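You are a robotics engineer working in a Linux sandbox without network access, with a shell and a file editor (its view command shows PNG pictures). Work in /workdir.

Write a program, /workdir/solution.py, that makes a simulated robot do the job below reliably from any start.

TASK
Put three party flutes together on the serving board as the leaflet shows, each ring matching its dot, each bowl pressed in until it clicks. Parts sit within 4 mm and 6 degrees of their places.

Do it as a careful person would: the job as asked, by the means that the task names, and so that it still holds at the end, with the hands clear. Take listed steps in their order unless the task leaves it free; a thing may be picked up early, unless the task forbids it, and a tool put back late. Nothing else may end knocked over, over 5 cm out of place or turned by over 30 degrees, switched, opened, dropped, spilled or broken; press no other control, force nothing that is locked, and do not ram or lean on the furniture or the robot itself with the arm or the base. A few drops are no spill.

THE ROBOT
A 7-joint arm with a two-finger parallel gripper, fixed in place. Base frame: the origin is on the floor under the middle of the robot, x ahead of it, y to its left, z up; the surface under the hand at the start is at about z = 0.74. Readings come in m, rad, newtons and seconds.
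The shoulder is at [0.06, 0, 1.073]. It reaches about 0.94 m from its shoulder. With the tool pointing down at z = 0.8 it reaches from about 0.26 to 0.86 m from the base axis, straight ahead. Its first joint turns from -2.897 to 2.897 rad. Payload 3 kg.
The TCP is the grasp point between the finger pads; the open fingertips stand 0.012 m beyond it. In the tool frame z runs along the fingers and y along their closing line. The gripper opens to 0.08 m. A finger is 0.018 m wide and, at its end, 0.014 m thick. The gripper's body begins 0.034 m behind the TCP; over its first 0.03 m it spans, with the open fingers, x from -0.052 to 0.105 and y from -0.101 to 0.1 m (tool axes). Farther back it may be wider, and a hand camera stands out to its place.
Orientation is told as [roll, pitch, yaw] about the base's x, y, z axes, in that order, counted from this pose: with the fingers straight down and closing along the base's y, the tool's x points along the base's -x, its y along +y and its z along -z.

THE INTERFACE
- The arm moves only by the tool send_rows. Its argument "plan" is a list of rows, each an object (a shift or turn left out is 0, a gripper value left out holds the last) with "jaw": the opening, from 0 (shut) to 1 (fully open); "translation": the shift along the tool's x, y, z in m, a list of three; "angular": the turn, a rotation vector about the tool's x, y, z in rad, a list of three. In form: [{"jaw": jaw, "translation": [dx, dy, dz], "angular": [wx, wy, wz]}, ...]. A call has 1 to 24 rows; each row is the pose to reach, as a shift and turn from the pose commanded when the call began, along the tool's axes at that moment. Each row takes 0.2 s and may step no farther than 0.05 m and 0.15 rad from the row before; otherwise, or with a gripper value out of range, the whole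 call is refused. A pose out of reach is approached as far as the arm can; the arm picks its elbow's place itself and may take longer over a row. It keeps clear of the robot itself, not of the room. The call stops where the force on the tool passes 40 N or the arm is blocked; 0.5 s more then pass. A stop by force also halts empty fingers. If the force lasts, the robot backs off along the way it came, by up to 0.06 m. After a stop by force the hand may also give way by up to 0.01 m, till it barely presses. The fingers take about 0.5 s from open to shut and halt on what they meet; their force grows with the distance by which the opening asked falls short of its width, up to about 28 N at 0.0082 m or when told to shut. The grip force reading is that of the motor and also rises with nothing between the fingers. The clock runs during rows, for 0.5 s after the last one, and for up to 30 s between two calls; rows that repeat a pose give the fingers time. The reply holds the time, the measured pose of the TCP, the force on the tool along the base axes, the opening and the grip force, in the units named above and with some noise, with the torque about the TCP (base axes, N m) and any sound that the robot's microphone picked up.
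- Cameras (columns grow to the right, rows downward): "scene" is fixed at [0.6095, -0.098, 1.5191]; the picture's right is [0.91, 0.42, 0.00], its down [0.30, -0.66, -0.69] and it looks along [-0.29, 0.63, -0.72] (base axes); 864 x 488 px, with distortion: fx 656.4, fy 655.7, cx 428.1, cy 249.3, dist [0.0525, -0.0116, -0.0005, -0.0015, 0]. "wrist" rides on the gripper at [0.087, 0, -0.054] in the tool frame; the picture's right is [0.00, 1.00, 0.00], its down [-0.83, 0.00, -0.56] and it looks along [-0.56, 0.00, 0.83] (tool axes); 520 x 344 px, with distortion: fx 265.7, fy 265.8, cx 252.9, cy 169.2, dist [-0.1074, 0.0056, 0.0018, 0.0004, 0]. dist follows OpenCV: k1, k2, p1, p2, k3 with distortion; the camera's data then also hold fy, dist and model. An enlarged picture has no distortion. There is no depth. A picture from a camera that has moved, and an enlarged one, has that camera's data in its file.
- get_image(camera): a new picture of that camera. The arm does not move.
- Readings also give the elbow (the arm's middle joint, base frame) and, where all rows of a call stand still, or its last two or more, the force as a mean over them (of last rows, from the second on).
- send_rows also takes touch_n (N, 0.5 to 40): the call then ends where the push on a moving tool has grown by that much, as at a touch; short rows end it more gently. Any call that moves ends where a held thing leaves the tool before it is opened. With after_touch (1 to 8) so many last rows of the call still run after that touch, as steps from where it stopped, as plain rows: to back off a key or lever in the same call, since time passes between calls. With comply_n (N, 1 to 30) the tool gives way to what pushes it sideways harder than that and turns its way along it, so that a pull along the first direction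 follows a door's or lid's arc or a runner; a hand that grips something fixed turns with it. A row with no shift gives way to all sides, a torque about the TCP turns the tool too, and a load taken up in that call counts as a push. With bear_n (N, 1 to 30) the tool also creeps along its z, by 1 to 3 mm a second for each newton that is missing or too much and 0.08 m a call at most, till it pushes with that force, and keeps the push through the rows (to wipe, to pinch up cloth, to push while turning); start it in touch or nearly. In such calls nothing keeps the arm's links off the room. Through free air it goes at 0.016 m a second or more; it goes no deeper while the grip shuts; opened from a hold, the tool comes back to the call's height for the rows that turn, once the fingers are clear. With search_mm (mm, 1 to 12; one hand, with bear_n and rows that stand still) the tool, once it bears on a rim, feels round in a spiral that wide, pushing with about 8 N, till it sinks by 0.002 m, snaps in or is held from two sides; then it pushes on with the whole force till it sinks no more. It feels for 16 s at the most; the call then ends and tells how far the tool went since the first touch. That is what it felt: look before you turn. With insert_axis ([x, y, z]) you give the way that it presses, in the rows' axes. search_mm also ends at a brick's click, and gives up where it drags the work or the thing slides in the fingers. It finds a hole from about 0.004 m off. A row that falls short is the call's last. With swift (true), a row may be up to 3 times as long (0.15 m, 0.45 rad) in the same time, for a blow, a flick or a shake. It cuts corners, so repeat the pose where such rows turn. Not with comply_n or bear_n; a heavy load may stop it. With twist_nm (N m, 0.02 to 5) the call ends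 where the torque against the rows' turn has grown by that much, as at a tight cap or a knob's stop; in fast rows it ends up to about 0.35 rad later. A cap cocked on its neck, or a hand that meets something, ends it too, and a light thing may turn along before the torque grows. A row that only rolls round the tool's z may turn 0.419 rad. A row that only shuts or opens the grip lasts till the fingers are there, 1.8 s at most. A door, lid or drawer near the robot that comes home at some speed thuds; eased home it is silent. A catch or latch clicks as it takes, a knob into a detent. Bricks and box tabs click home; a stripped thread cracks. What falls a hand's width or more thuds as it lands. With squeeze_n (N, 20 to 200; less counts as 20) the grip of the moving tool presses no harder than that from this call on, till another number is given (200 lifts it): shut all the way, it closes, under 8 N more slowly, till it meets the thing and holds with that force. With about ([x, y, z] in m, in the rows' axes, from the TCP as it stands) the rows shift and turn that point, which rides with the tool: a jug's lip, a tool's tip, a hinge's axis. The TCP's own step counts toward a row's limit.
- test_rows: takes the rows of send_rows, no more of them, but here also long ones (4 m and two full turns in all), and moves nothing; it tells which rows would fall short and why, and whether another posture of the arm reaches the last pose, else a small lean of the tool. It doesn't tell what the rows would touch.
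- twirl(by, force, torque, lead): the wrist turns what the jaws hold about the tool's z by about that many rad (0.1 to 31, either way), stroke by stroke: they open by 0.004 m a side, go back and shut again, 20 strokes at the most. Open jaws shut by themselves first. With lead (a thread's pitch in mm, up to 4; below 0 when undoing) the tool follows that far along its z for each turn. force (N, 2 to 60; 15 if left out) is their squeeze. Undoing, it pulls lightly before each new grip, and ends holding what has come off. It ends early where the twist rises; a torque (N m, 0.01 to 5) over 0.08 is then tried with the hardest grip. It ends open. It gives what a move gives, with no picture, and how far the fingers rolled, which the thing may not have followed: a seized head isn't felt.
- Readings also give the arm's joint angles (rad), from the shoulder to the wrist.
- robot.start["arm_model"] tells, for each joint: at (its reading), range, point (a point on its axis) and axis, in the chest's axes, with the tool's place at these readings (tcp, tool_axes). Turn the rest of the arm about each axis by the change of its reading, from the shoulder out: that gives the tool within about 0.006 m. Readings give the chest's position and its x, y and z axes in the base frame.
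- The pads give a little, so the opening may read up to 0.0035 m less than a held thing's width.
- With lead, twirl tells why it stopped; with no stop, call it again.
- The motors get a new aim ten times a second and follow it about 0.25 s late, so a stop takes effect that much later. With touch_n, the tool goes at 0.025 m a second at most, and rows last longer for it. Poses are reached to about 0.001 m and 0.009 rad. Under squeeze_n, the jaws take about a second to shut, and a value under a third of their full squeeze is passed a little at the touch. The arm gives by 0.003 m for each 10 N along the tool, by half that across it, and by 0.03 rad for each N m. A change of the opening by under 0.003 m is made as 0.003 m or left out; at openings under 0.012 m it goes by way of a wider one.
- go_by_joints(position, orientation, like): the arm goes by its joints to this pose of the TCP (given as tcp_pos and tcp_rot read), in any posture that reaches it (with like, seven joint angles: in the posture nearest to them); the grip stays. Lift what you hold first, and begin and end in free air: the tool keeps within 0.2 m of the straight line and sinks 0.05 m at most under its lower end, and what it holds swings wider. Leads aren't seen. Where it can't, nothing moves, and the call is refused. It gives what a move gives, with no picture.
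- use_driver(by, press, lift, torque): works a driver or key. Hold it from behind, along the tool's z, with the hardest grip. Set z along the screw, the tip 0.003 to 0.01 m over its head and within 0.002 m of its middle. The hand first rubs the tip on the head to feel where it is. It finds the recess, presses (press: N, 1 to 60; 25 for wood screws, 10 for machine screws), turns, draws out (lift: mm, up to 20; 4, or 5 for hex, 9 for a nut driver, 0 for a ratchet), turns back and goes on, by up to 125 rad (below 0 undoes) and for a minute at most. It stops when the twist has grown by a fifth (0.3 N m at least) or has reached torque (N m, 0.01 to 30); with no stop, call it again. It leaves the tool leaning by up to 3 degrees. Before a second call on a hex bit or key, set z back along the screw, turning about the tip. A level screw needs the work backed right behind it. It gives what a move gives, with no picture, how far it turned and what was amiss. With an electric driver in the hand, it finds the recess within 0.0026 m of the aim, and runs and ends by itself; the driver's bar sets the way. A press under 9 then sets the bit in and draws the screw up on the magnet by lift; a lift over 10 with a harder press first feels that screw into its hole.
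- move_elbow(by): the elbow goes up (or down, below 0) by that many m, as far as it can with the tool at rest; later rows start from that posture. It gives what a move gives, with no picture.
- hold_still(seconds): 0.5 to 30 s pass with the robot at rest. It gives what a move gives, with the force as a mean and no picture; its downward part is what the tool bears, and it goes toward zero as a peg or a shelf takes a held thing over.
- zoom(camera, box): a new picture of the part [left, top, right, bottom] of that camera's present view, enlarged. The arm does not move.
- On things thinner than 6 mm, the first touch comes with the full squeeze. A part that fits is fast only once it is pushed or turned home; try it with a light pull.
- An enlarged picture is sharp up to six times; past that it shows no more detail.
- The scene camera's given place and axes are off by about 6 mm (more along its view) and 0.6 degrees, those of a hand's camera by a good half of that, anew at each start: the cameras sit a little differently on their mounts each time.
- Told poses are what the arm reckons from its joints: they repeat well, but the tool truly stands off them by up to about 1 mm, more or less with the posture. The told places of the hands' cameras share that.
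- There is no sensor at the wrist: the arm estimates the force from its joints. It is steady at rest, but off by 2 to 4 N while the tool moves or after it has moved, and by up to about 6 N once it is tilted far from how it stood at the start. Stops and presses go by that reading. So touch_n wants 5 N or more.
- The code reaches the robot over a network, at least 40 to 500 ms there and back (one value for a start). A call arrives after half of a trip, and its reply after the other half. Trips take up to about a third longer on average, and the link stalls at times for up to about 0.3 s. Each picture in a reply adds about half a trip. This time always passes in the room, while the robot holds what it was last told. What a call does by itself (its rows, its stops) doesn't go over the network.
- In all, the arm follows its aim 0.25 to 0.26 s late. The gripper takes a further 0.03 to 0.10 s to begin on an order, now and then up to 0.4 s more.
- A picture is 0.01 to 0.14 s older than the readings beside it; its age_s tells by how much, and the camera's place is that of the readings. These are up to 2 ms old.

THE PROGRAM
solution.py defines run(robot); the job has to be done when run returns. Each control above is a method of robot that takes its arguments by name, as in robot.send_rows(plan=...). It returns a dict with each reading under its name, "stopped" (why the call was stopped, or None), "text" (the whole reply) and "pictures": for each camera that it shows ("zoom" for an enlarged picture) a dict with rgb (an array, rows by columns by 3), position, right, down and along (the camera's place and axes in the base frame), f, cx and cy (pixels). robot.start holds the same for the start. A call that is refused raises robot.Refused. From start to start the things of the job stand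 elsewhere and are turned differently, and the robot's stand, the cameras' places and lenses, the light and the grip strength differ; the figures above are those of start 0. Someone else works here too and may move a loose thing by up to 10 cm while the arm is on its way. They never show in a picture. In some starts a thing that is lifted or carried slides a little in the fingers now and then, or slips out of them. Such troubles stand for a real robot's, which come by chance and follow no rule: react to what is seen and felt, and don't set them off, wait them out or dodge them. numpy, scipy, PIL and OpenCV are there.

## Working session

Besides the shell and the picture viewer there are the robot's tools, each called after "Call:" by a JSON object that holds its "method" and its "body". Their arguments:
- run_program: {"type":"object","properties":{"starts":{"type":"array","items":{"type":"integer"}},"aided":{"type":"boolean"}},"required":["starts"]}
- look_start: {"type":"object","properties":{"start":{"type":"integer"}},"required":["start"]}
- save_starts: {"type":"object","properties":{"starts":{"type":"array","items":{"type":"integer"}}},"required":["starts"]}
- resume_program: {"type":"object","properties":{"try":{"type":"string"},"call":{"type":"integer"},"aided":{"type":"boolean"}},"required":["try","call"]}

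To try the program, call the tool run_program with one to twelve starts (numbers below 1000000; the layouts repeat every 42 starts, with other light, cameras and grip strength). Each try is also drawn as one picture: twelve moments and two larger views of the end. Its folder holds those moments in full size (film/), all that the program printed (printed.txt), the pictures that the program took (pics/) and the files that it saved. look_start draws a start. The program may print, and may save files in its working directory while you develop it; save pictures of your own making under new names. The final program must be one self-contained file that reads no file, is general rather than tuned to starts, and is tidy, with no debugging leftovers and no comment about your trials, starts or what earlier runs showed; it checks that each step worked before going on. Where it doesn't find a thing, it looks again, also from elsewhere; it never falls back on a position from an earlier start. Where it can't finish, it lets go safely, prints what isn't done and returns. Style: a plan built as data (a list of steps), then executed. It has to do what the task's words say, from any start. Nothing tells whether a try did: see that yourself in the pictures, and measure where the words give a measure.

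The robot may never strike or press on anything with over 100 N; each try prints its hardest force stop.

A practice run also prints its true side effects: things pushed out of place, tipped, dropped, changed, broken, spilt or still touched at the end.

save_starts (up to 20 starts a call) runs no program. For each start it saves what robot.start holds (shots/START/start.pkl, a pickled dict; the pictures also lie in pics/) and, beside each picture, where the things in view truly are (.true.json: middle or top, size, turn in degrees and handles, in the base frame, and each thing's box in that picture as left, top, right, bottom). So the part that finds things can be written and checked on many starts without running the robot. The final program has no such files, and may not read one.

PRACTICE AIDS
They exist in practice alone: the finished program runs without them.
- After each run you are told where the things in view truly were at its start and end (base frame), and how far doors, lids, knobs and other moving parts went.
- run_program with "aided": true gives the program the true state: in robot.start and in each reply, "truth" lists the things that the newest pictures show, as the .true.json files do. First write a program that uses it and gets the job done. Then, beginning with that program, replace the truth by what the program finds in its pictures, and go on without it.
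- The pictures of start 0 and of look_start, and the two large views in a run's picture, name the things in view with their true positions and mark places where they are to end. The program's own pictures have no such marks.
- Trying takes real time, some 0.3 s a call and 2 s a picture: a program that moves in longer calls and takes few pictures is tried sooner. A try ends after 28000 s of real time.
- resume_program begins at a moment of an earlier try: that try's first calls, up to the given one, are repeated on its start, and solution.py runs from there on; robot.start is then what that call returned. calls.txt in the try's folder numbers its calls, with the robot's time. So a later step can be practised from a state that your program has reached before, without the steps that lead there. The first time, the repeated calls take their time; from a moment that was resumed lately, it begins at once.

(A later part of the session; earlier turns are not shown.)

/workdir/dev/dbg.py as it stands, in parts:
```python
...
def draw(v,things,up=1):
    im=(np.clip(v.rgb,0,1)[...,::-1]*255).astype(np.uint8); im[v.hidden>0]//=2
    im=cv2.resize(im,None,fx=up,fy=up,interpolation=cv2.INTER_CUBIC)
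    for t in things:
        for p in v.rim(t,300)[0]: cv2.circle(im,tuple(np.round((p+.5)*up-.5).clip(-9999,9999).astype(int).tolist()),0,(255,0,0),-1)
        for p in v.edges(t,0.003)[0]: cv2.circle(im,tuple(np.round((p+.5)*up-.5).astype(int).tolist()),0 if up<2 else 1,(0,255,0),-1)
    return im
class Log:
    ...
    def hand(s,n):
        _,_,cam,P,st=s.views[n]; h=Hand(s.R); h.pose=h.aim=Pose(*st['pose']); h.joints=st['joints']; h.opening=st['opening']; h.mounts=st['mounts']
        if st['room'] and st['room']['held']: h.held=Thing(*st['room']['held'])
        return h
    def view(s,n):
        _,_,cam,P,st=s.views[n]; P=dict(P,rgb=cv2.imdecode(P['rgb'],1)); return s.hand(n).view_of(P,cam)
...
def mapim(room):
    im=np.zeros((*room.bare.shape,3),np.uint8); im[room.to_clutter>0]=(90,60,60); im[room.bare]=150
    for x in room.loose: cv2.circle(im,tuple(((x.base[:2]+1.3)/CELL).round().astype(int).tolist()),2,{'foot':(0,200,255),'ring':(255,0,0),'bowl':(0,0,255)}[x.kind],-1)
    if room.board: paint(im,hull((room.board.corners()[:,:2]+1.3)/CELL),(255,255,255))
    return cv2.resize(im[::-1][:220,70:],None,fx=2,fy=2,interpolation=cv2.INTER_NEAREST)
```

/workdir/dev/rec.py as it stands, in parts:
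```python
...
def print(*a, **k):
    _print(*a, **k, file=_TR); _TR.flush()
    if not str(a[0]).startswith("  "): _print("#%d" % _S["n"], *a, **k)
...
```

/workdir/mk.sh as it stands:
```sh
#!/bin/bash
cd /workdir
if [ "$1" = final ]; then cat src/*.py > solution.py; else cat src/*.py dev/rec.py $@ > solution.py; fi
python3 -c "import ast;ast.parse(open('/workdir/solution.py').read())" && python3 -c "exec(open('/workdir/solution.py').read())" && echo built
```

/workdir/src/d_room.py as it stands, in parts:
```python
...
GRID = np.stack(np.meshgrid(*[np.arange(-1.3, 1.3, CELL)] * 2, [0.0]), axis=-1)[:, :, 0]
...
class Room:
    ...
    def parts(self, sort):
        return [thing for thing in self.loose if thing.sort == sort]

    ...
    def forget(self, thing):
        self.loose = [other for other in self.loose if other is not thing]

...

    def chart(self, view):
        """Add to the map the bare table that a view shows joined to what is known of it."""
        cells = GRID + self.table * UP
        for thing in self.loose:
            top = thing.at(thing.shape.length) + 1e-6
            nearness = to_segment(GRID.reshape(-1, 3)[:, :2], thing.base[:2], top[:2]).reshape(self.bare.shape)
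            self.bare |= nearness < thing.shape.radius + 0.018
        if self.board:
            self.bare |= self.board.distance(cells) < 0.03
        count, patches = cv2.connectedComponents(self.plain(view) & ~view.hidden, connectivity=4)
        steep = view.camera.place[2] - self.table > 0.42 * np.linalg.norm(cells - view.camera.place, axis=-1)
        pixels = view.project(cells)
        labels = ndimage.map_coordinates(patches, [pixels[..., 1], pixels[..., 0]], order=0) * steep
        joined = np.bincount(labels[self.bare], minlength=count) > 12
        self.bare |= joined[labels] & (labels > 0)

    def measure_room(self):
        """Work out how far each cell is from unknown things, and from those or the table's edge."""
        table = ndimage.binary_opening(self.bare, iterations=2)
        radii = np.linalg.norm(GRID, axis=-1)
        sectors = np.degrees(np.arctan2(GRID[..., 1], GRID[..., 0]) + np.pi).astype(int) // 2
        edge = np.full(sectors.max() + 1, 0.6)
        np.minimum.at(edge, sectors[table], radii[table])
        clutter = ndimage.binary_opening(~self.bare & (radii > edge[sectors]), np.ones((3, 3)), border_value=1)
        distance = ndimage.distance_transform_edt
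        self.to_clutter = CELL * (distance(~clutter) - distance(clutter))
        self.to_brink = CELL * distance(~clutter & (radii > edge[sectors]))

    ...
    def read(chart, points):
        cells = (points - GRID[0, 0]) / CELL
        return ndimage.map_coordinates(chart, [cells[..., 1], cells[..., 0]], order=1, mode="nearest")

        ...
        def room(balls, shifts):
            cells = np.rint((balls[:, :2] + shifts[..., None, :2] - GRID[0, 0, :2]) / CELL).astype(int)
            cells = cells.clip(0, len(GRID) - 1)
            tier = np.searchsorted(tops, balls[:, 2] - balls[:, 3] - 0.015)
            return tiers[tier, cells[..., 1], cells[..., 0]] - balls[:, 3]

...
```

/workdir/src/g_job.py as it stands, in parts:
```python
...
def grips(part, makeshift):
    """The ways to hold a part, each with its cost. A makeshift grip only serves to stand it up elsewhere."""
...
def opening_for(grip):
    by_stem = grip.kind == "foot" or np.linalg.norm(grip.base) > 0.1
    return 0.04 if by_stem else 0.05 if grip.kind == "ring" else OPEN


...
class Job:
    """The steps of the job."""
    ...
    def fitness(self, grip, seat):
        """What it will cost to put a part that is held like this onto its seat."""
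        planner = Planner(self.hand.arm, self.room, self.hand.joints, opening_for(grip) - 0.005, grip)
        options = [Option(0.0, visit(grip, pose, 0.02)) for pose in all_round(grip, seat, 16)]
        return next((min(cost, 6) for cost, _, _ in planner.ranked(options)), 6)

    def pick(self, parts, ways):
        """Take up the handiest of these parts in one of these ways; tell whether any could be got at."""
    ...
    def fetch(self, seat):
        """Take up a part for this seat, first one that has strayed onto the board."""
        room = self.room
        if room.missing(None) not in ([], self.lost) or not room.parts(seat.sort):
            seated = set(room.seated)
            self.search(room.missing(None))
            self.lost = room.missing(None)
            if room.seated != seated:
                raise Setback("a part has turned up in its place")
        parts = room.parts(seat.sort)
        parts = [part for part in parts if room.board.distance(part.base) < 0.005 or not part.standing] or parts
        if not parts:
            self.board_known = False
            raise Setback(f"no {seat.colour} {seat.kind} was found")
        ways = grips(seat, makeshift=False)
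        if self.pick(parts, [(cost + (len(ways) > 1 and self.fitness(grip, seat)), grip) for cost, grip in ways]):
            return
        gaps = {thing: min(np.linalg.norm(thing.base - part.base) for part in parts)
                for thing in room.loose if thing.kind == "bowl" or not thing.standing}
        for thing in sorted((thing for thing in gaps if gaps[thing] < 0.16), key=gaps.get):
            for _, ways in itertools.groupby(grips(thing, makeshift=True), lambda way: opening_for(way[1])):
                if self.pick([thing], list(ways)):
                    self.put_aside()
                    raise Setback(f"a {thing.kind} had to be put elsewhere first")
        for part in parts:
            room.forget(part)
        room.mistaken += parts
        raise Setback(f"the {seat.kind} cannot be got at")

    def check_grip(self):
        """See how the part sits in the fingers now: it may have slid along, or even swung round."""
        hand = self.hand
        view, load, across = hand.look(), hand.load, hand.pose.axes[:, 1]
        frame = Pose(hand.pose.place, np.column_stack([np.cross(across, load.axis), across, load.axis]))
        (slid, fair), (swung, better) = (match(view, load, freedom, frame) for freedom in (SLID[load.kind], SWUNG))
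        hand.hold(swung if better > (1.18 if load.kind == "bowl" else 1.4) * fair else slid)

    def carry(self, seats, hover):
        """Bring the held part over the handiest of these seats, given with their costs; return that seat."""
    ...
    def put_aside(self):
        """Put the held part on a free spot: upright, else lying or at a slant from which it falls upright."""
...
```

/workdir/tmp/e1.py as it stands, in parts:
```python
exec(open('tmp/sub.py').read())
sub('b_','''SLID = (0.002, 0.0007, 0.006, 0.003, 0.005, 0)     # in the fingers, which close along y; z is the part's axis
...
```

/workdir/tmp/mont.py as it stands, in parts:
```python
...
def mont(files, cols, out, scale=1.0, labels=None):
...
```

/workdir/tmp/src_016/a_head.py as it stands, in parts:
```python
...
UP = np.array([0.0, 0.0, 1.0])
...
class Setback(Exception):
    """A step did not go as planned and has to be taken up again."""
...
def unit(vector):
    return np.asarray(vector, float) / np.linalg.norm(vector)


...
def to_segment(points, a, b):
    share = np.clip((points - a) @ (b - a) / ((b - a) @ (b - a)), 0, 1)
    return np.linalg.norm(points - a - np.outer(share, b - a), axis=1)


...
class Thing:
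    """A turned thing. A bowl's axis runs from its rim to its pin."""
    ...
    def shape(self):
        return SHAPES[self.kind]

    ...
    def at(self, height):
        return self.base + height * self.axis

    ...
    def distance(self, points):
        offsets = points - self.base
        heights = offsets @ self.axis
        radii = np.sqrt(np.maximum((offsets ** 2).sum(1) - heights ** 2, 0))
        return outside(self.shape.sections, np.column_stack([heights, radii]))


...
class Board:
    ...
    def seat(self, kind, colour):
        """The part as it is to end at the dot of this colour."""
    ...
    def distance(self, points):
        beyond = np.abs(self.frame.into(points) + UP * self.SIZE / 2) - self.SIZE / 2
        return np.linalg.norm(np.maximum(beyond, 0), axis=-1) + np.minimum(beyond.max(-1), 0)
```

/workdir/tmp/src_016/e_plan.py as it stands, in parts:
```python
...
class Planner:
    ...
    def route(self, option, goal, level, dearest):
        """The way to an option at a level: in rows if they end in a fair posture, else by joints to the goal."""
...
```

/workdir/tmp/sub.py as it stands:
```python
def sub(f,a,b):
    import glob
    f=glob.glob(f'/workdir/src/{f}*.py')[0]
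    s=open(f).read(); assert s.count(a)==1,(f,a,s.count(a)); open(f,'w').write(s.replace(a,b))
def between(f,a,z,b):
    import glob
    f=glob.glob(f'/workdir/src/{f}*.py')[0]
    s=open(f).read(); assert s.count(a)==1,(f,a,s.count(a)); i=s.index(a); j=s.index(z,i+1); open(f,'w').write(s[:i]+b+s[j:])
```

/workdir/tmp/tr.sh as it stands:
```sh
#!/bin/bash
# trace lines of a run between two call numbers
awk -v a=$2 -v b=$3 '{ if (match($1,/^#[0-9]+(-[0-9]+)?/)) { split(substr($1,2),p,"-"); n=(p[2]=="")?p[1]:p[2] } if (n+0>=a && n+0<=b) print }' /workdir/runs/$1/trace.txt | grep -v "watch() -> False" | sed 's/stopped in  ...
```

```bash
cd /workdir && grep -n "def bears" -A4 src/d_room.py && cat > tmp/t19.py <<'EOF'
exec(open('dev/data.py').read())
L=Log('019_start59')
ks=[k for k in sorted(L.views) if 328<k<348]; print(ks)
r=L.room(347); a=mapim(r)
b=Thing('bowl','pink',np.array([0.3491,0.6752,0.7646]),unit([-0.905,-0.425,0]))
r.loose.append(b); a=mapim(r)
print(r.read(r.to_clutter,np.array([b.at(h) for h in (0,0.03,0.07,0.118,0.15)])))
for k in ks: r.chart(L.view(k))
r.measure_room(); c=mapim(r)
print(r.read(r.to_clutter,np.array([b.at(h) for h in (0,0.03,0.07,0.118,0.15)])))
mont([a,c,draw(L.view(341),[b]),draw(L.view(344),[b])],2,'tmp/a.png')
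h=L.hand(347)
j=Job.__new__(Job); j.hand=h; j.room=r; j.shunned=[]
class Stop(Exception): pass
def cross(route): j.route=route; raise Stop
j.cross=cross
for _, ways in itertools.groupby(grips(b, makeshift=True), lambda way: opening_for(way[1])):
    try: print(j.pick([b],list(ways)))
    except Stop: o=j.route.option; print(o.grip,o.poses[-1].axes[:,2])
EOF
python3 tmp/t19.py
```

```text
57:    def bears(self, thing, doubt=0.008):
58-        """Whether a thing could be where it seems: neither sunk into the table or the board, nor up in the air."""
59-        points = np.vstack(thing.surface(16))
60-        return -doubt < min(points[:, 2].min() - self.table, self.board.distance(points).min()) < 0.04
61-
[332, 335, 338, 341, 344, 347]
[ 0.048   0.062   0.0257 -0.0277 -0.0508]
[0.0532 0.0829 0.1227 0.0923 0.0633]
Thing(kind='bowl', colour='pink', base=array([-0.03 ,  0.   ,  0.002]), axis=array([ 1.,  0., -0.])) [-0.  0. -1.]
Thing(kind='bowl', colour='pink', base=array([-0.1156,  0.    , -0.0214]), axis=array([0.9801, 0.    , 0.1987])) [-0.2634  0.0935 -0.9601]
```

View /workdir/tmp/a.png

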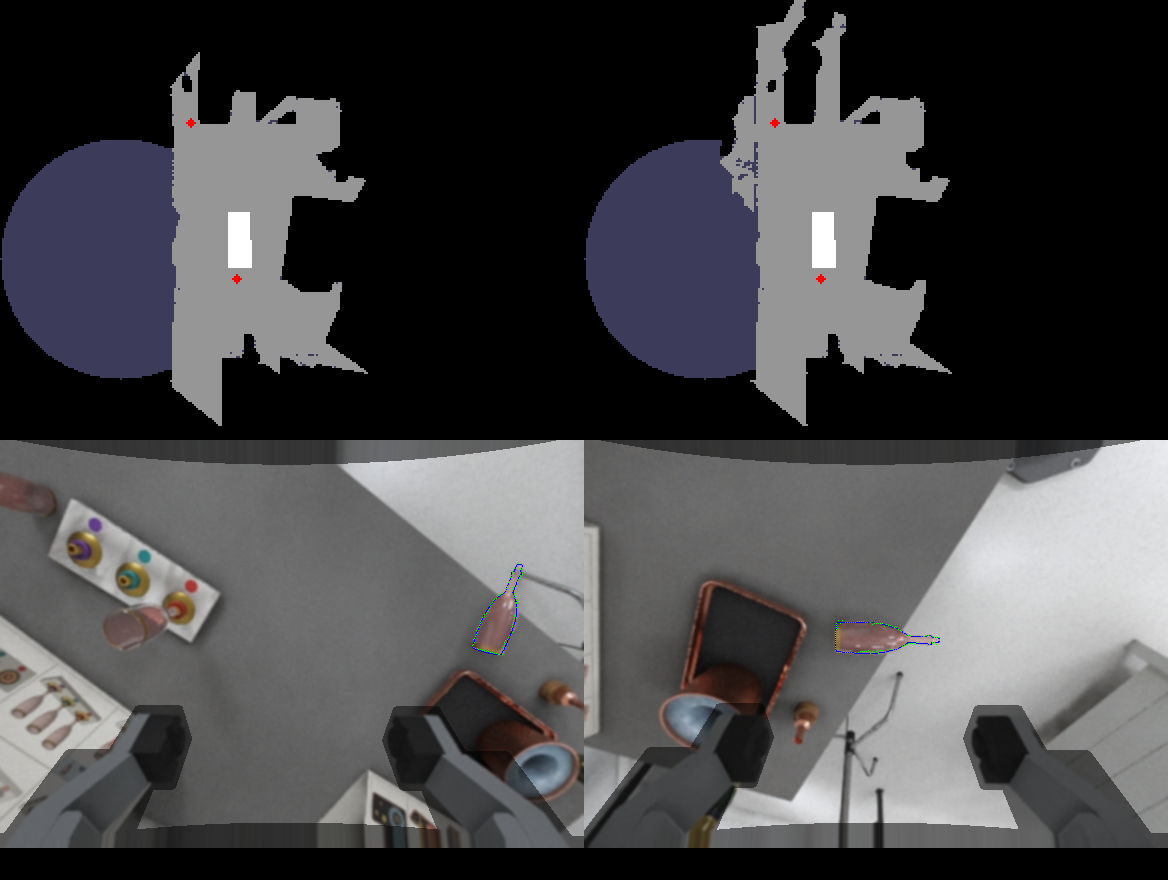

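```bash
cd /workdir && python3 - <<'EOF'
exec(open('tmp/sub.py').read())
between('d_','    def chart(self, view):','        if self.board:\n            self.bare |=','''    def footprints(self, margin):
        """The cells under and around the loose parts."""
        cells, taken = GRID.reshape(-1, 3)[:, :2], np.zeros(self.bare.size, bool)
        for thing in self.loose:
            top = thing.at(thing.shape.length) + 1e-6
            taken |= to_segment(cells, thing.base[:2], top[:2]) < thing.shape.radius + margin
        return taken.reshape(self.bare.shape)

    def chart(self, view):
        """Add to the map the bare table that a view shows joined to what is known of it."""
        cells = GRID + self.table * UP
        self.bare |= self.footprints(0.018)
''')
sub('d_','''        clutter = ndimage.binary_opening(~self.bare & (radii > edge[sectors]), np.ones((3, 3)), border_value=1)
''','''        unknown = ~self.bare & ~self.footprints(0.018) & (radii > edge[sectors])
        clutter = ndimage.binary_opening(unknown, np.ones((3, 3)), border_value=1)
''')
EOF
sed -i 's/^for k in ks: r.chart(L.view(k))//' tmp/t19.py; python3 tmp/t19.py
```

```text
[332, 335, 338, 341, 344, 347]
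[ 0.048   0.062   0.0257 -0.0277 -0.0508]
[0.048  0.072  0.05   0.0464 0.0432]
False
False
```

```bash
cd /workdir && python3 - <<'EOF'
exec(open('tmp/sub.py').read())
between('d_','    def footprints(self, margin):','        if self.board:\n            self.bare |=','''    def chart(self, view):
        """Add to the map the bare table that a view shows joined to what is known of it."""
        cells = GRID + self.table * UP
        for thing in self.loose:
            top = thing.at(thing.shape.length) + 1e-6
            nearness = to_segment(GRID.reshape(-1, 3)[:, :2], thing.base[:2], top[:2]).reshape(self.bare.shape)
            self.bare |= nearness < thing.shape.radius + 0.018
''')
sub('d_','''        unknown = ~self.bare & ~self.footprints(0.018) & (radii > edge[sectors])
        clutter = ndimage.binary_opening(unknown, np.ones((3, 3)), border_value=1)
''','''        clutter = ndimage.binary_opening(~self.bare & (radii > edge[sectors]), np.ones((3, 3)), border_value=1)
''')
between('g_','''        parts = room.parts(seat.sort)
        parts = [part''','    def check_grip','''        parts = room.parts(seat.sort)
        if not parts:
            self.board_known = False
            raise Setback(f"no {seat.colour} {seat.kind} was found")
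        strays = [part for part in parts if room.board.distance(part.base) < 0.005 or not part.standing]
        ways = grips(seat, makeshift=False)
        ways = [(cost + (len(ways) > 1 and self.fitness(grip, seat)), grip) for cost, grip in ways]
        for group in filter(None, (strays, [part for part in parts if part not in strays])):
            if self.pick(group, ways):
                return
            if self.make_room(group):
                raise Setback("a part had to be put elsewhere first")
        for part in parts:
            room.forget(part)
        room.mistaken += parts
        raise Setback(f"the {seat.kind} cannot be got at")

    def make_room(self, parts):
        """Stand one of these parts, or a neighbour that is in the way, on a free spot; tell whether that was done."""
        gaps = {thing: min(np.linalg.norm(thing.base - part.base) for part in parts)
                for thing in self.room.loose if thing.kind == "bowl" or not thing.standing}
        for thing in sorted((thing for thing in gaps if gaps[thing] < 0.16), key=gaps.get):
            for _, ways in itertools.groupby(grips(thing, makeshift=True), lambda way: opening_for(way[1])):
                if self.pick([thing], list(ways)):
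                    self.put_aside()
                    return True
        return False

''')
EOF
./mk.sh && rm -f trace.txt; cp -r src tmp/src_020
```

```text
built
```

Call:
{"method": "run_program", "body": {"starts": [67,68,70,71,73,74,76,77,78,79,80,81]}}

```text
start 67: the program ran to its end; ended at 451 s after 318 calls; force stops 1, the hardest at 40 N; side effects: none; picture: runs/020_start67/film.png
truly, at the start (base frame, m): 
truly, at the end (base frame, m): serving board middle [0.523, 0.063, 0.749], turned -96.0 degrees; flute foot middle [0.533, 0.061, 0.768], turned 167.0 degrees; red marker ring middle [0.544, 0.149, 0.765], turned -171.0 degrees; flute foot middle [0.525, -0.026, 0.768], turned -133.0 degrees; teal marker ring middle [0.534, 0.061, 0.765], turned 89.0 degrees; flute foot middle [0.543, 0.149, 0.768], turned -112.0 degrees; purple marker ring middle [0.526, -0.026, 0.765], turned -107.0 degrees; flute bowl middle [0.543, 0.149, 0.848], turned -146.0 degrees; flute bowl middle [0.525, -0.026, 0.848], turned 147.0 degrees; flute bowl middle [0.533, 0.061, 0.848], turned 179.0 degrees; flute leaflet middle [0.865, 0.002, 0.873], turned -85.0 degrees
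#128 put the ring at the red dot: the ring is not as it was seen
#153 put the ring at the red dot: a part had to be put elsewhere first
#318 The three flutes are put together.
#318 END calls=318 clock=451 cpu=60

start 68: the program ran to its end; ended at 402 s after 278 calls; force stops 0; side effects: none; picture: runs/020_start68/film.png
truly, at the start (base frame, m): serving board middle [0.331, 0.387, 0.749], turned -77.0 degrees; flute foot middle [0.202, 0.61, 0.756], turned 75.0 degrees; red marker ring middle [0.598, 0.538, 0.745], turned -39.0 degrees; flute foot middle [0.372, 0.629, 0.756], turned -119.0 degrees; teal marker ring middle [0.497, 0.488, 0.745], turned -91.0 degrees; flute foot middle [0.244, 0.718, 0.756], turned -166.0 degrees; purple marker ring middle [0.539, 0.447, 0.745], turned -73.0 degrees; flute bowl middle [0.511, 0.3, 0.816], turned -69.0 degrees; flute bowl middle [0.65, 0.27, 0.816], turned -37.0 degrees; flute bowl middle [0.642, 0.383, 0.816], turned -50.0 degrees; e-shaped letter middle [0.823, 0.153, 0.794], turned -45.0 degrees
truly, at the end (base frame, m): serving board middle [0.331, 0.387, 0.749], turned -77.0 degrees; flute foot middle [0.361, 0.305, 0.768], turned 68.0 degrees; red marker ring middle [0.321, 0.476, 0.765], turned -9.0 degrees; flute foot middle [0.322, 0.476, 0.768], turned -126.0 degrees; teal marker ring middle [0.342, 0.39, 0.765], turned -98.0 degrees; flute foot middle [0.342, 0.39, 0.768], turned -135.0 degrees; purple marker ring middle [0.362, 0.305, 0.765], turned -65.0 degrees; flute bowl middle [0.342, 0.39, 0.848], turned -28.0 degrees; flute bowl middle [0.322, 0.476, 0.848], turned 143.0 degrees; flute bowl middle [0.361, 0.305, 0.848], turned -100.0 degrees
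#52 put the foot at the teal dot: the foot is not as it was seen
#278 The three flutes are put together.
#278 END calls=278 clock=402 cpu=53

start 70: the program ran to its end; ended at 430 s after 311 calls; force stops 0; side effects: none; picture: runs/020_start70/film.png
truly, at the start (base frame, m): serving board middle [0.56, 0.026, 0.749], turned 169.0 degrees; flute foot middle [0.382, 0.332, 0.756], turned -28.0 degrees; red marker ring middle [0.723, 0.157, 0.745], turned 71.0 degrees; flute foot middle [0.547, 0.241, 0.756], turned 129.0 degrees; teal marker ring middle [0.661, 0.167, 0.745], turned -1.0 degrees; flute foot middle [0.415, 0.211, 0.756], turned 159.0 degrees; purple marker ring middle [0.47, 0.317, 0.745], turned 145.0 degrees; flute bowl middle [0.413, -0.128, 0.816], turned -61.0 degrees; flute bowl middle [0.505, -0.224, 0.816], turned -93.0 degrees; flute bowl middle [0.641, -0.1, 0.816], turned -87.0 degrees
truly, at the end (base frame, m): serving board middle [0.56, 0.026, 0.749], turned 169.0 degrees; flute foot middle [0.557, 0.016, 0.768], turned -125.0 degrees; red marker ring middle [0.644, 0.001, 0.765], turned 19.0 degrees; flute foot middle [0.643, 0.0, 0.768], turned 85.0 degrees; teal marker ring middle [0.558, 0.016, 0.765], turned -23.0 degrees; flute foot middle [0.472, 0.032, 0.768], turned 145.0 degrees; purple marker ring middle [0.471, 0.032, 0.765], turned 138.0 degrees; flute bowl middle [0.557, 0.016, 0.848], turned -149.0 degrees; flute bowl middle [0.643, 0.0, 0.848], turned 108.0 degrees; flute bowl middle [0.472, 0.032, 0.848], turned -160.0 degrees; flute leaflet middle [0.865, 0.151, 0.873], turned -91.0 degrees
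#55 put the foot at the teal dot: the foot is not as it was seen
#105 put the foot at the purple dot: the foot was not seen in its place
#270 put the bowl at the purple dot: the bowl is not where it was seen
#311 The three flutes are put together.
#311 END calls=311 clock=430 cpu=61

start 71: the program ran to its end; ended at 1791 s after 1095 calls; force stops 0; side effects: none; picture: runs/020_start71/film.png
truly, at the start (base frame, m): 
truly, at the end (base frame, m): serving board middle [0.417, -0.078, 0.749], turned 9.0 degrees; flute foot middle [0.417, -0.279, 0.768], turned 91.0 degrees; red marker ring middle [0.328, -0.083, 0.765], turned 33.0 degrees; flute foot middle [0.327, -0.083, 0.768], turned 63.0 degrees; teal marker ring middle [0.461, -0.28, 0.763], turned -120.0 degrees; flute foot middle [0.503, -0.054, 0.768], turned 116.0 degrees; purple marker ring middle [0.503, -0.054, 0.765], turned 152.0 degrees; flute bowl middle [0.503, -0.054, 0.848], turned -179.0 degrees; flute bowl middle [0.497, -0.28, 0.765], turned 91.0 degrees; flute bowl middle [0.705, -0.24, 0.816], turned -84.0 degrees; e-shaped letter middle [0.69, -0.524, 0.794], turned -90.0 degrees; s-shaped letter middle [0.69, -0.6, 0.794], turned 90.0 degrees
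#58 put the foot at the teal dot: the foot is not as it was seen
#143 put the ring at the teal dot: the ring left the fingers
#265 put the bowl at the teal dot: the bowl was not seen in its place
#352 put the foot at the teal dot: no gold foot was found
#427 put the foot at the teal dot: no gold foot was found
#497 put the foot at the teal dot: no gold foot was found
#570 put the foot at the teal dot: no gold foot was found
#647 put the foot at the teal dot: no gold foot was found
#717 put the foot at the teal dot: no gold foot was found
#796 put the foot at the teal dot: no gold foot was found
#940 put the bowl at the red dot: the bowl did not go into its place
#965 put the bowl at the red dot: the hand met something on its way
#972 put the bowl at the red dot: the hand met something on its way
#990 put the bowl at the red dot: the bowl did not go into its place
#1024 put the bowl at the red dot: the bowl did not go into its place
#1048 put the bowl at the red dot: the hand met something on its way
#1061 put the bowl at the red dot: the hand met something on its way
#1070 put the bowl at the red dot: the hand met something on its way
#1095 Not done: put the foot at the teal dot; put the ring at the teal dot; put the bowl at the teal dot; press the bowl at the teal dot till it clicks; put the bowl at the red dot; press the bowl at the red dot till it clicks
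#1095 END calls=1095 clock=1791 cpu=188

start 73: the program ran to its end; ended at 475 s after 337 calls; force stops 0; side effects: none; picture: runs/020_start73/film.png
truly, at the start (base frame, m): serving board middle [0.396, 0.487, 0.749], turned -43.0 degrees; flute foot middle [0.22, 0.438, 0.756], turned 48.0 degrees; red marker ring middle [0.305, 0.327, 0.745], turned -112.0 degrees; flute foot middle [0.444, 0.63, 0.756], turned -142.0 degrees; teal marker ring middle [0.333, 0.41, 0.745], turned -5.0 degrees; flute foot middle [0.34, 0.734, 0.756], turned 45.0 degrees; purple marker ring middle [0.578, 0.54, 0.745], turned 112.0 degrees; flute bowl middle [0.475, 0.274, 0.816], turned -25.0 degrees; flute bowl middle [0.58, 0.241, 0.816], turned -27.0 degrees; flute bowl middle [0.571, 0.337, 0.816], turned -36.0 degrees; e-shaped letter middle [0.788, 0.188, 0.794], turned -45.0 degrees; s-shaped letter middle [0.841, 0.134, 0.794], turned 135.0 degrees
truly, at the end (base frame, m): serving board middle [0.396, 0.487, 0.749], turned -43.0 degrees; flute foot middle [0.404, 0.493, 0.768], turned 84.0 degrees; red marker ring middle [0.337, 0.554, 0.765], turned -27.0 degrees; flute foot middle [0.337, 0.553, 0.768], turned -133.0 degrees; teal marker ring middle [0.404, 0.494, 0.765], turned 62.0 degrees; flute foot middle [0.468, 0.434, 0.768], turned -52.0 degrees; purple marker ring middle [0.468, 0.435, 0.765], turned 61.0 degrees; flute bowl middle [0.337, 0.553, 0.848], turned -169.0 degrees; flute bowl middle [0.404, 0.493, 0.848], turned 169.0 degrees; flute bowl middle [0.468, 0.434, 0.848], turned -129.0 degrees; flute leaflet middle [0.654, 0.683, 0.873], turned -48.0 degrees
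#96 put the foot at the purple dot: the foot left the fingers
#200 put the ring at the purple dot: the ring left the fingers
#337 The three flutes are put together.
#337 END calls=337 clock=474 cpu=58

start 74: the program ran to its end; ended at 461 s after 283 calls; force stops 0; side effects: none; picture: runs/020_start74/film.png
truly, at the start (base frame, m): 
truly, at the end (base frame, m): serving board middle [0.416, 0.588, 0.749], turned -51.0 degrees; flute foot middle [0.481, 0.526, 0.768], turned 28.0 degrees; red marker ring middle [0.368, 0.662, 0.765], turned 100.0 degrees; flute foot middle [0.368, 0.662, 0.768], turned 135.0 degrees; teal marker ring middle [0.425, 0.594, 0.765], turned -148.0 degrees; flute foot middle [0.425, 0.594, 0.768], turned -159.0 degrees; purple marker ring middle [0.481, 0.527, 0.765], turned -128.0 degrees; flute bowl middle [0.425, 0.594, 0.848], turned -126.0 degrees; flute bowl middle [0.368, 0.662, 0.848], turned -151.0 degrees; flute bowl middle [0.481, 0.526, 0.848], turned -152.0 degrees; flute leaflet middle [0.605, 0.815, 0.873], turned -56.0 degrees
#83 put the foot at the purple dot: the foot left the fingers
#283 The three flutes are put together.
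#283 END calls=283 clock=461 cpu=51

start 76: the program ran to its end; ended at 496 s after 288 calls; force stops 0; side effects: none; picture: runs/020_start76/film.png
truly, at the start (base frame, m): serving board middle [0.525, 0.17, 0.749], turned -90.0 degrees; flute foot middle [0.408, 0.053, 0.756], turned 157.0 degrees; red marker ring middle [0.565, -0.054, 0.745], turned 9.0 degrees; flute foot middle [0.585, 0.431, 0.756], turned -178.0 degrees; teal marker ring middle [0.504, 0.522, 0.745], turned 92.0 degrees; flute foot middle [0.686, 0.287, 0.756], turned -169.0 degrees; purple marker ring middle [0.316, 0.264, 0.745], turned 50.0 degrees; flute bowl middle [0.488, -0.028, 0.816], turned -84.0 degrees; flute bowl middle [0.498, -0.134, 0.816], turned -120.0 degrees; flute bowl middle [0.655, 0.073, 0.816], turned -78.0 degrees
truly, at the end (base frame, m): serving board middle [0.525, 0.17, 0.749], turned -90.0 degrees; flute foot middle [0.536, 0.082, 0.768], turned -166.0 degrees; red marker ring middle [0.535, 0.257, 0.765], turned 61.0 degrees; flute foot middle [0.535, 0.257, 0.768], turned 159.0 degrees; teal marker ring middle [0.535, 0.17, 0.765], turned 105.0 degrees; flute foot middle [0.534, 0.171, 0.768], turned -103.0 degrees; purple marker ring middle [0.536, 0.083, 0.765], turned 51.0 degrees; flute bowl middle [0.534, 0.171, 0.848], turned -157.0 degrees; flute bowl middle [0.535, 0.257, 0.848], turned -143.0 degrees; flute bowl middle [0.536, 0.082, 0.848], turned -109.0 degrees; flute leaflet middle [0.864, 0.182, 0.873], turned -89.0 degrees
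#159 put the ring at the purple dot: the fingers missed the ring
#248 put the bowl at the teal dot: the bowl was not seen in its place
#288 The three flutes are put together.
#288 END calls=288 clock=495 cpu=60

start 77: the program ran to its end; ended at 485 s after 284 calls; force stops 0; side effects: none; picture: runs/020_start77/film.png
truly, at the start (base frame, m): 
truly, at the end (base frame, m): serving board middle [0.426, 0.378, 0.749], turned -170.0 degrees; flute foot middle [0.428, 0.368, 0.768], turned 33.0 degrees; red marker ring middle [0.514, 0.383, 0.765], turned 87.0 degrees; flute foot middle [0.514, 0.383, 0.768], turned 136.0 degrees; teal marker ring middle [0.428, 0.368, 0.765], turned -126.0 degrees; flute foot middle [0.341, 0.354, 0.768], turned -49.0 degrees; purple marker ring middle [0.341, 0.354, 0.765], turned 61.0 degrees; flute bowl middle [0.514, 0.383, 0.848], turned -119.0 degrees; flute bowl middle [0.428, 0.368, 0.848], turned -153.0 degrees; flute bowl middle [0.341, 0.354, 0.848], turned -102.0 degrees
#284 The three flutes are put together.
#284 END calls=284 clock=484 cpu=52

start 78: the program ran to its end; ended at 411 s after 274 calls; force stops 0; side effects: none; picture: runs/020_start78/film.png
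truly, at the start (base frame, m): serving board middle [0.38, 0.58, 0.749], turned -44.0 degrees; flute foot middle [0.519, 0.662, 0.756], turned -98.0 degrees; red marker ring middle [0.321, 0.482, 0.745], turned -154.0 degrees; flute foot middle [0.097, 0.774, 0.756], turned -178.0 degrees; teal marker ring middle [0.346, 0.763, 0.745], turned 147.0 degrees; flute foot middle [0.245, 0.744, 0.756], turned -162.0 degrees; purple marker ring middle [0.477, 0.27, 0.745], turned 79.0 degrees; flute bowl middle [0.385, 0.424, 0.816], turned -37.0 degrees; flute bowl middle [0.634, 0.369, 0.816], turned -58.0 degrees; flute bowl middle [0.601, 0.459, 0.816], turned -34.0 degrees; e-shaped letter middle [0.788, 0.259, 0.794], turned -45.0 degrees; s-shaped letter middle [0.842, 0.205, 0.794], turned 135.0 degrees
truly, at the end (base frame, m): serving board middle [0.38, 0.58, 0.749], turned -44.0 degrees; flute foot middle [0.45, 0.526, 0.768], turned -173.0 degrees; red marker ring middle [0.325, 0.648, 0.765], turned -176.0 degrees; flute foot middle [0.387, 0.586, 0.768], turned 116.0 degrees; teal marker ring middle [0.387, 0.586, 0.765], turned 65.0 degrees; flute foot middle [0.325, 0.648, 0.768], turned -177.0 degrees; purple marker ring middle [0.451, 0.526, 0.765], turned 71.0 degrees; flute bowl middle [0.387, 0.586, 0.848], turned 135.0 degrees; flute bowl middle [0.325, 0.648, 0.848], turned -180.0 degrees; flute bowl middle [0.45, 0.526, 0.848], turned -117.0 degrees; flute leaflet middle [0.683, 0.759, 0.873], turned -54.0 degrees
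#274 The three flutes are put together.
#274 END calls=274 clock=411 cpu=50

start 79: the program ran to its end; ended at 521 s after 318 calls; force stops 0; side effects: none; picture: runs/020_start79/film.png
truly, at the start (base frame, m): serving board middle [0.386, 0.592, 0.749], turned -132.0 degrees; flute foot middle [0.255, 0.745, 0.756], turned 10.0 degrees; red marker ring middle [0.437, 0.494, 0.745], turned -117.0 degrees; flute foot middle [0.164, 0.477, 0.756], turned -79.0 degrees; teal marker ring middle [0.583, 0.578, 0.745], turned 60.0 degrees; flute foot middle [0.111, 0.668, 0.756], turned -44.0 degrees; purple marker ring middle [0.538, 0.378, 0.745], turned -66.0 degrees; flute bowl middle [0.52, 0.482, 0.816], turned -39.0 degrees; flute bowl middle [0.519, 0.263, 0.816], turned -12.0 degrees; flute bowl middle [0.63, 0.486, 0.816], turned -50.0 degrees
truly, at the end (base frame, m): serving board middle [0.386, 0.592, 0.749], turned -132.0 degrees; flute foot middle [0.394, 0.584, 0.768], turned 15.0 degrees; red marker ring middle [0.452, 0.649, 0.765], turned -180.0 degrees; flute foot middle [0.335, 0.519, 0.768], turned -101.0 degrees; teal marker ring middle [0.395, 0.585, 0.765], turned 50.0 degrees; flute foot middle [0.452, 0.649, 0.768], turned -98.0 degrees; purple marker ring middle [0.334, 0.519, 0.765], turned 33.0 degrees; flute bowl middle [0.335, 0.519, 0.848], turned -125.0 degrees; flute bowl middle [0.452, 0.649, 0.848], turned 5.0 degrees; flute bowl middle [0.394, 0.584, 0.848], turned 100.0 degrees; flute leaflet middle [0.608, 0.81, 0.873], turned -42.0 degrees
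#149 put the ring at the teal dot: a part had to be put elsewhere first
#185 put the ring at the purple dot: the fingers missed the ring
#318 The three flutes are put together.
#318 END calls=318 clock=521 cpu=57

start 80: the program ran to its end; ended at 369 s after 261 calls; force stops 0; side effects: none; picture: runs/020_start80/film.png
truly, at the start (base frame, m): 
truly, at the end (base frame, m): serving board middle [0.395, 0.537, 0.749], turned -47.0 degrees; flute foot middle [0.463, 0.48, 0.768], turned 47.0 degrees; red marker ring middle [0.341, 0.609, 0.765], turned 145.0 degrees; flute foot middle [0.402, 0.543, 0.768], turned -34.0 degrees; teal marker ring middle [0.403, 0.543, 0.765], turned -152.0 degrees; flute foot middle [0.341, 0.608, 0.768], turned -43.0 degrees; purple marker ring middle [0.463, 0.48, 0.765], turned -34.0 degrees; flute bowl middle [0.402, 0.543, 0.848], turned -137.0 degrees; flute bowl middle [0.341, 0.608, 0.848], turned -101.0 degrees; flute bowl middle [0.463, 0.48, 0.848], turned -121.0 degrees; flute leaflet middle [0.539, 0.817, 0.873], turned -56.0 degrees
#261 The three flutes are put together.
#261 END calls=261 clock=369 cpu=48

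start 81: the program ran to its end; ended at 533 s after 309 calls; force stops 0; side effects: none; picture: runs/020_start81/film.png
truly, at the start (base frame, m): serving board middle [0.376, 0.364, 0.749], turned 18.0 degrees; flute foot middle [0.172, 0.626, 0.756], turned 138.0 degrees; red marker ring middle [0.668, 0.229, 0.745], turned 172.0 degrees; flute foot middle [0.384, 0.705, 0.756], turned -13.0 degrees; teal marker ring middle [0.326, 0.55, 0.745], turned -145.0 degrees; flute foot middle [0.529, 0.587, 0.756], turned 166.0 degrees; purple marker ring middle [0.451, 0.649, 0.745], turned -162.0 degrees; flute bowl middle [0.529, 0.217, 0.816], turned -38.0 degrees; flute bowl middle [0.692, 0.382, 0.816], turned -49.0 degrees; flute bowl middle [0.664, 0.467, 0.816], turned -53.0 degrees
truly, at the end (base frame, m): serving board middle [0.376, 0.364, 0.749], turned 18.0 degrees; flute foot middle [0.456, 0.402, 0.768], turned 95.0 degrees; red marker ring middle [0.289, 0.347, 0.765], turned -32.0 degrees; flute foot middle [0.289, 0.347, 0.768], turned 86.0 degrees; teal marker ring middle [0.371, 0.373, 0.765], turned -175.0 degrees; flute foot middle [0.372, 0.374, 0.768], turned 126.0 degrees; purple marker ring middle [0.456, 0.402, 0.765], turned -170.0 degrees; flute bowl middle [0.456, 0.402, 0.848], turned -95.0 degrees; flute bowl middle [0.372, 0.374, 0.848], turned -141.0 degrees; flute bowl middle [0.289, 0.347, 0.848], turned -113.0 degrees
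#89 put the foot at the red dot: the foot is not as it was seen
#177 put the ring at the red dot: the ring left the fingers
#309 The three flutes are put together.
#309 END calls=309 clock=532 cpu=58
```

```bash
cd /workdir && tmp/tr.sh 020_start71 195 300 | grep -v "plan(\[100" | head -70; echo; tmp/tr.sh 020_start76 225 256; echo; grep -n "passed its limit\|press_home" runs/020_*/trace.txt | cut -c1-250
```

```text
#194-205 t=312 cpu=1.5 pick([3 bowl], [1 bowl]) -> True w=0.0431 q=[-0.12  0.94 -0.57  2.09  2.24  1.83  0.41]
#205-205 t=312 cpu=0.7 plan([48]) -> Route(joints=True n=9 rise=1 z=[ 0.13  0.99 -0.  ]) 
#218-219 t=329 cpu=0.9 check_grip() -> None bowl/pink@[-0.055  -0.      0.0011]^[1.    0.    0.001]
#205-220 t=331 cpu=1.8 carry([1 bowl], 0.0170) -> bowl/pink@[ 0.5712 -0.0361  0.924 ]^[-0. -0. -1.] q=[-0.63  0.67  0.15  2.02  1.19  1.66 -2.68]
#221 stop=row 7: TOUCH heard=None F=[-1.0, 3.0, 1.6]
#220-221 t=334 cpu=0.0 lower(bowl/pink@[ 0.5712 -0.0361  0.924 ]^[-0. -0. -1.], 0.0010) -> 0.0014 [-1.   3.   1.6]
#225 stop=None heard=snap F=[-2.9, 1.8, 16.3]
#221-226 t=338 cpu=0.0 press(('bowl', 'purple'), 0.0034) -> 16.3000 [0.2 3.1 4. ]
#229-229 t=340 cpu=0.6 sits(view, ('bowl', 'purple')) -> True 
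#194-229 t=340 cpu=3.9 fit_part(bowl, purple) -> None 
#229-229 t=340 cpu=0.6 plan([96], 0.0800) -> Route(joints=False n=29 rise=6 z=[ 0.97  0.26 -0.  ]) 
#229-241 t=367 cpu=1.6 pick([2 bowl], [1 bowl]) -> True w=0.0431 q=[-0.78  0.96  0.06  1.74  2.07  1.3   0.36]
#241-241 t=367 cpu=0.7 plan([48]) -> Route(joints=False n=34 rise=1 z=[ 0.  1. -0.]) 
#248-249 t=383 cpu=1.0 check_grip() -> None bowl/pink@[-0.0583  0.      0.0009]^[ 1.    -0.     0.002]
#241-253 t=388 cpu=1.9 carry([1 bowl], 0.0170) -> bowl/pink@[ 0.4877 -0.0639  0.924 ]^[-0. -0. -1.] q=[-0.72  0.62  0.12  2.11  0.97  1.75 -2.76]
#254 stop=row 6: TOUCH heard=None F=[0.5, 3.6, 2.2]
#253-254 t=390 cpu=0.0 lower(bowl/pink@[ 0.4877 -0.0639  0.924 ]^[-0. -0. -1.], 0.0010) -> 0.0014 [0.5 3.6 2.2]
#261 stop=None heard=snap F=[-1.5, 7.5, 34.5]
#254-262 t=397 cpu=0.0 press(('bowl', 'teal'), 0.0034) -> 34.5000 [2.  6.1 5.9]
#265-265 t=400 cpu=0.6 sits(view, ('bowl', 'teal')) -> None 
#229-265 t=400 fit_part(bowl, teal) RAISED
put the bowl at the teal dot: the bowl was not seen in its place
#278-278 t=425 cpu=0.0 sits(view, ('bowl', 'red')) -> False 
#278-278 t=425 cpu=0.7 sits(view, ('bowl', 'teal')) -> None 
#278-278 t=425 cpu=0.7 sits(view, ('bowl', 'purple')) -> True 
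#278-278 t=425 cpu=0.0 sits(view, ('ring', 'red')) -> True 
#278-278 t=425 cpu=0.0 sits(view, ('ring', 'teal')) -> False 
#278-278 t=425 cpu=0.0 sits(view, ('ring', 'purple')) -> True 
#278-278 t=425 cpu=0.5 sits(view, ('foot', 'red')) -> True 
#278-278 t=425 cpu=0.0 sits(view, ('foot', 'teal')) -> False 
#278-278 t=425 cpu=0.5 sits(view, ('foot', 'purple')) -> True 
#265-278 t=425 cpu=4.0 inspect_board() -> None board [ 0.4856 -0.1004  0.758 ] 20.99 ('red', 'teal', 'purple')
#281-288 t=441 cpu=2.5 examine(('bowl', 'pink'), [ 0.5189 -0.0868  0.76  ]) -> bowl/pink@[ 0.4887 -0.1218  0.9315]^[-0.003 -0.013 -1.   ] 

#217-228 t=389 cpu=1.8 pick([2 bowl], [1 bowl]) -> True w=0.0441 q=[-0.29  0.76 -0.27  2.28  1.51  1.77  0.1 ]
#228-228 t=389 cpu=0.9 plan([48]) -> Route(joints=False n=33 rise=1 z=[ 0.61  0.79 -0.01]) 
#234-235 t=403 cpu=0.9 check_grip() -> None bowl/pink@[-0.0557  0.      0.0018]^[1.    0.    0.008]
#228-239 t=408 cpu=1.9 carry([1 bowl], 0.0170) -> bowl/pink@[0.5368 0.1698 0.9233]^[-0. -0. -1.] q=[ 0.08  0.37 -0.04  2.59  2.26  1.46 -2.99]
#240 stop=row 6: TOUCH heard=None F=[-2.8, 2.4, 2.9]
#239-240 t=411 cpu=0.0 lower(bowl/pink@[0.5368 0.1698 0.9233]^[-0. -0. -1.], 0.0010) -> 0.0020 [-2.8  2.4  2.9]
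#244 stop=None heard=snap F=[-5.3, 2.2, 19.4]
#240-245 t=416 cpu=0.0 press(('bowl', 'teal'), 0.0040) -> 19.4000 [-3.1  3.1  6.7]
#248-248 t=419 cpu=0.6 sits(view, ('bowl', 'teal')) -> None 
#217-248 t=419 fit_part(bowl, teal) RAISED
put the bowl at the teal dot: the bowl was not seen in its place
#248-248 t=419 cpu=0.3 plan([100]) -> Route(joints=False n=23 rise=6 z=[-0.32 -0.   -0.95]) 
#252-252 t=429 cpu=0.6 sits(view, ('bowl', 'red')) -> True 
#252-252 t=429 cpu=0.6 sits(view, ('bowl', 'teal')) -> True 
#252-252 t=429 cpu=0.0 sits(view, ('bowl', 'purple')) -> False 
#252-252 t=429 cpu=0.0 sits(view, ('ring', 'red')) -> True 
#252-252 t=429 cpu=0.0 sits(view, ('ring', 'teal')) -> True 
#252-252 t=429 cpu=0.0 sits(view, ('ring', 'purple')) -> True 
#252-252 t=429 cpu=0.5 sits(view, ('foot', 'red')) -> True 
#252-252 t=429 cpu=0.5 sits(view, ('foot', 'teal')) -> True 
#252-252 t=429 cpu=0.5 sits(view, ('foot', 'purple')) -> True 
#248-252 t=429 cpu=3.2 inspect_board() -> None board [0.5263 0.1697 0.7573] -89.88 ('red', 'teal', 'purple')
#252-252 t=429 cpu=0.4 plan([48], 0.0800) -> Route(joints=False n=25 rise=0 z=[-0.  1. -0.]) 

runs/020_start67/trace.txt:33:      #59 stop=stopped in row 1: the force on the tool passed its limit at 40 N (the readings are from after the stop); the commanded pose is now the measured one heard=None F=[0.2, -2.2, 1.6]
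```

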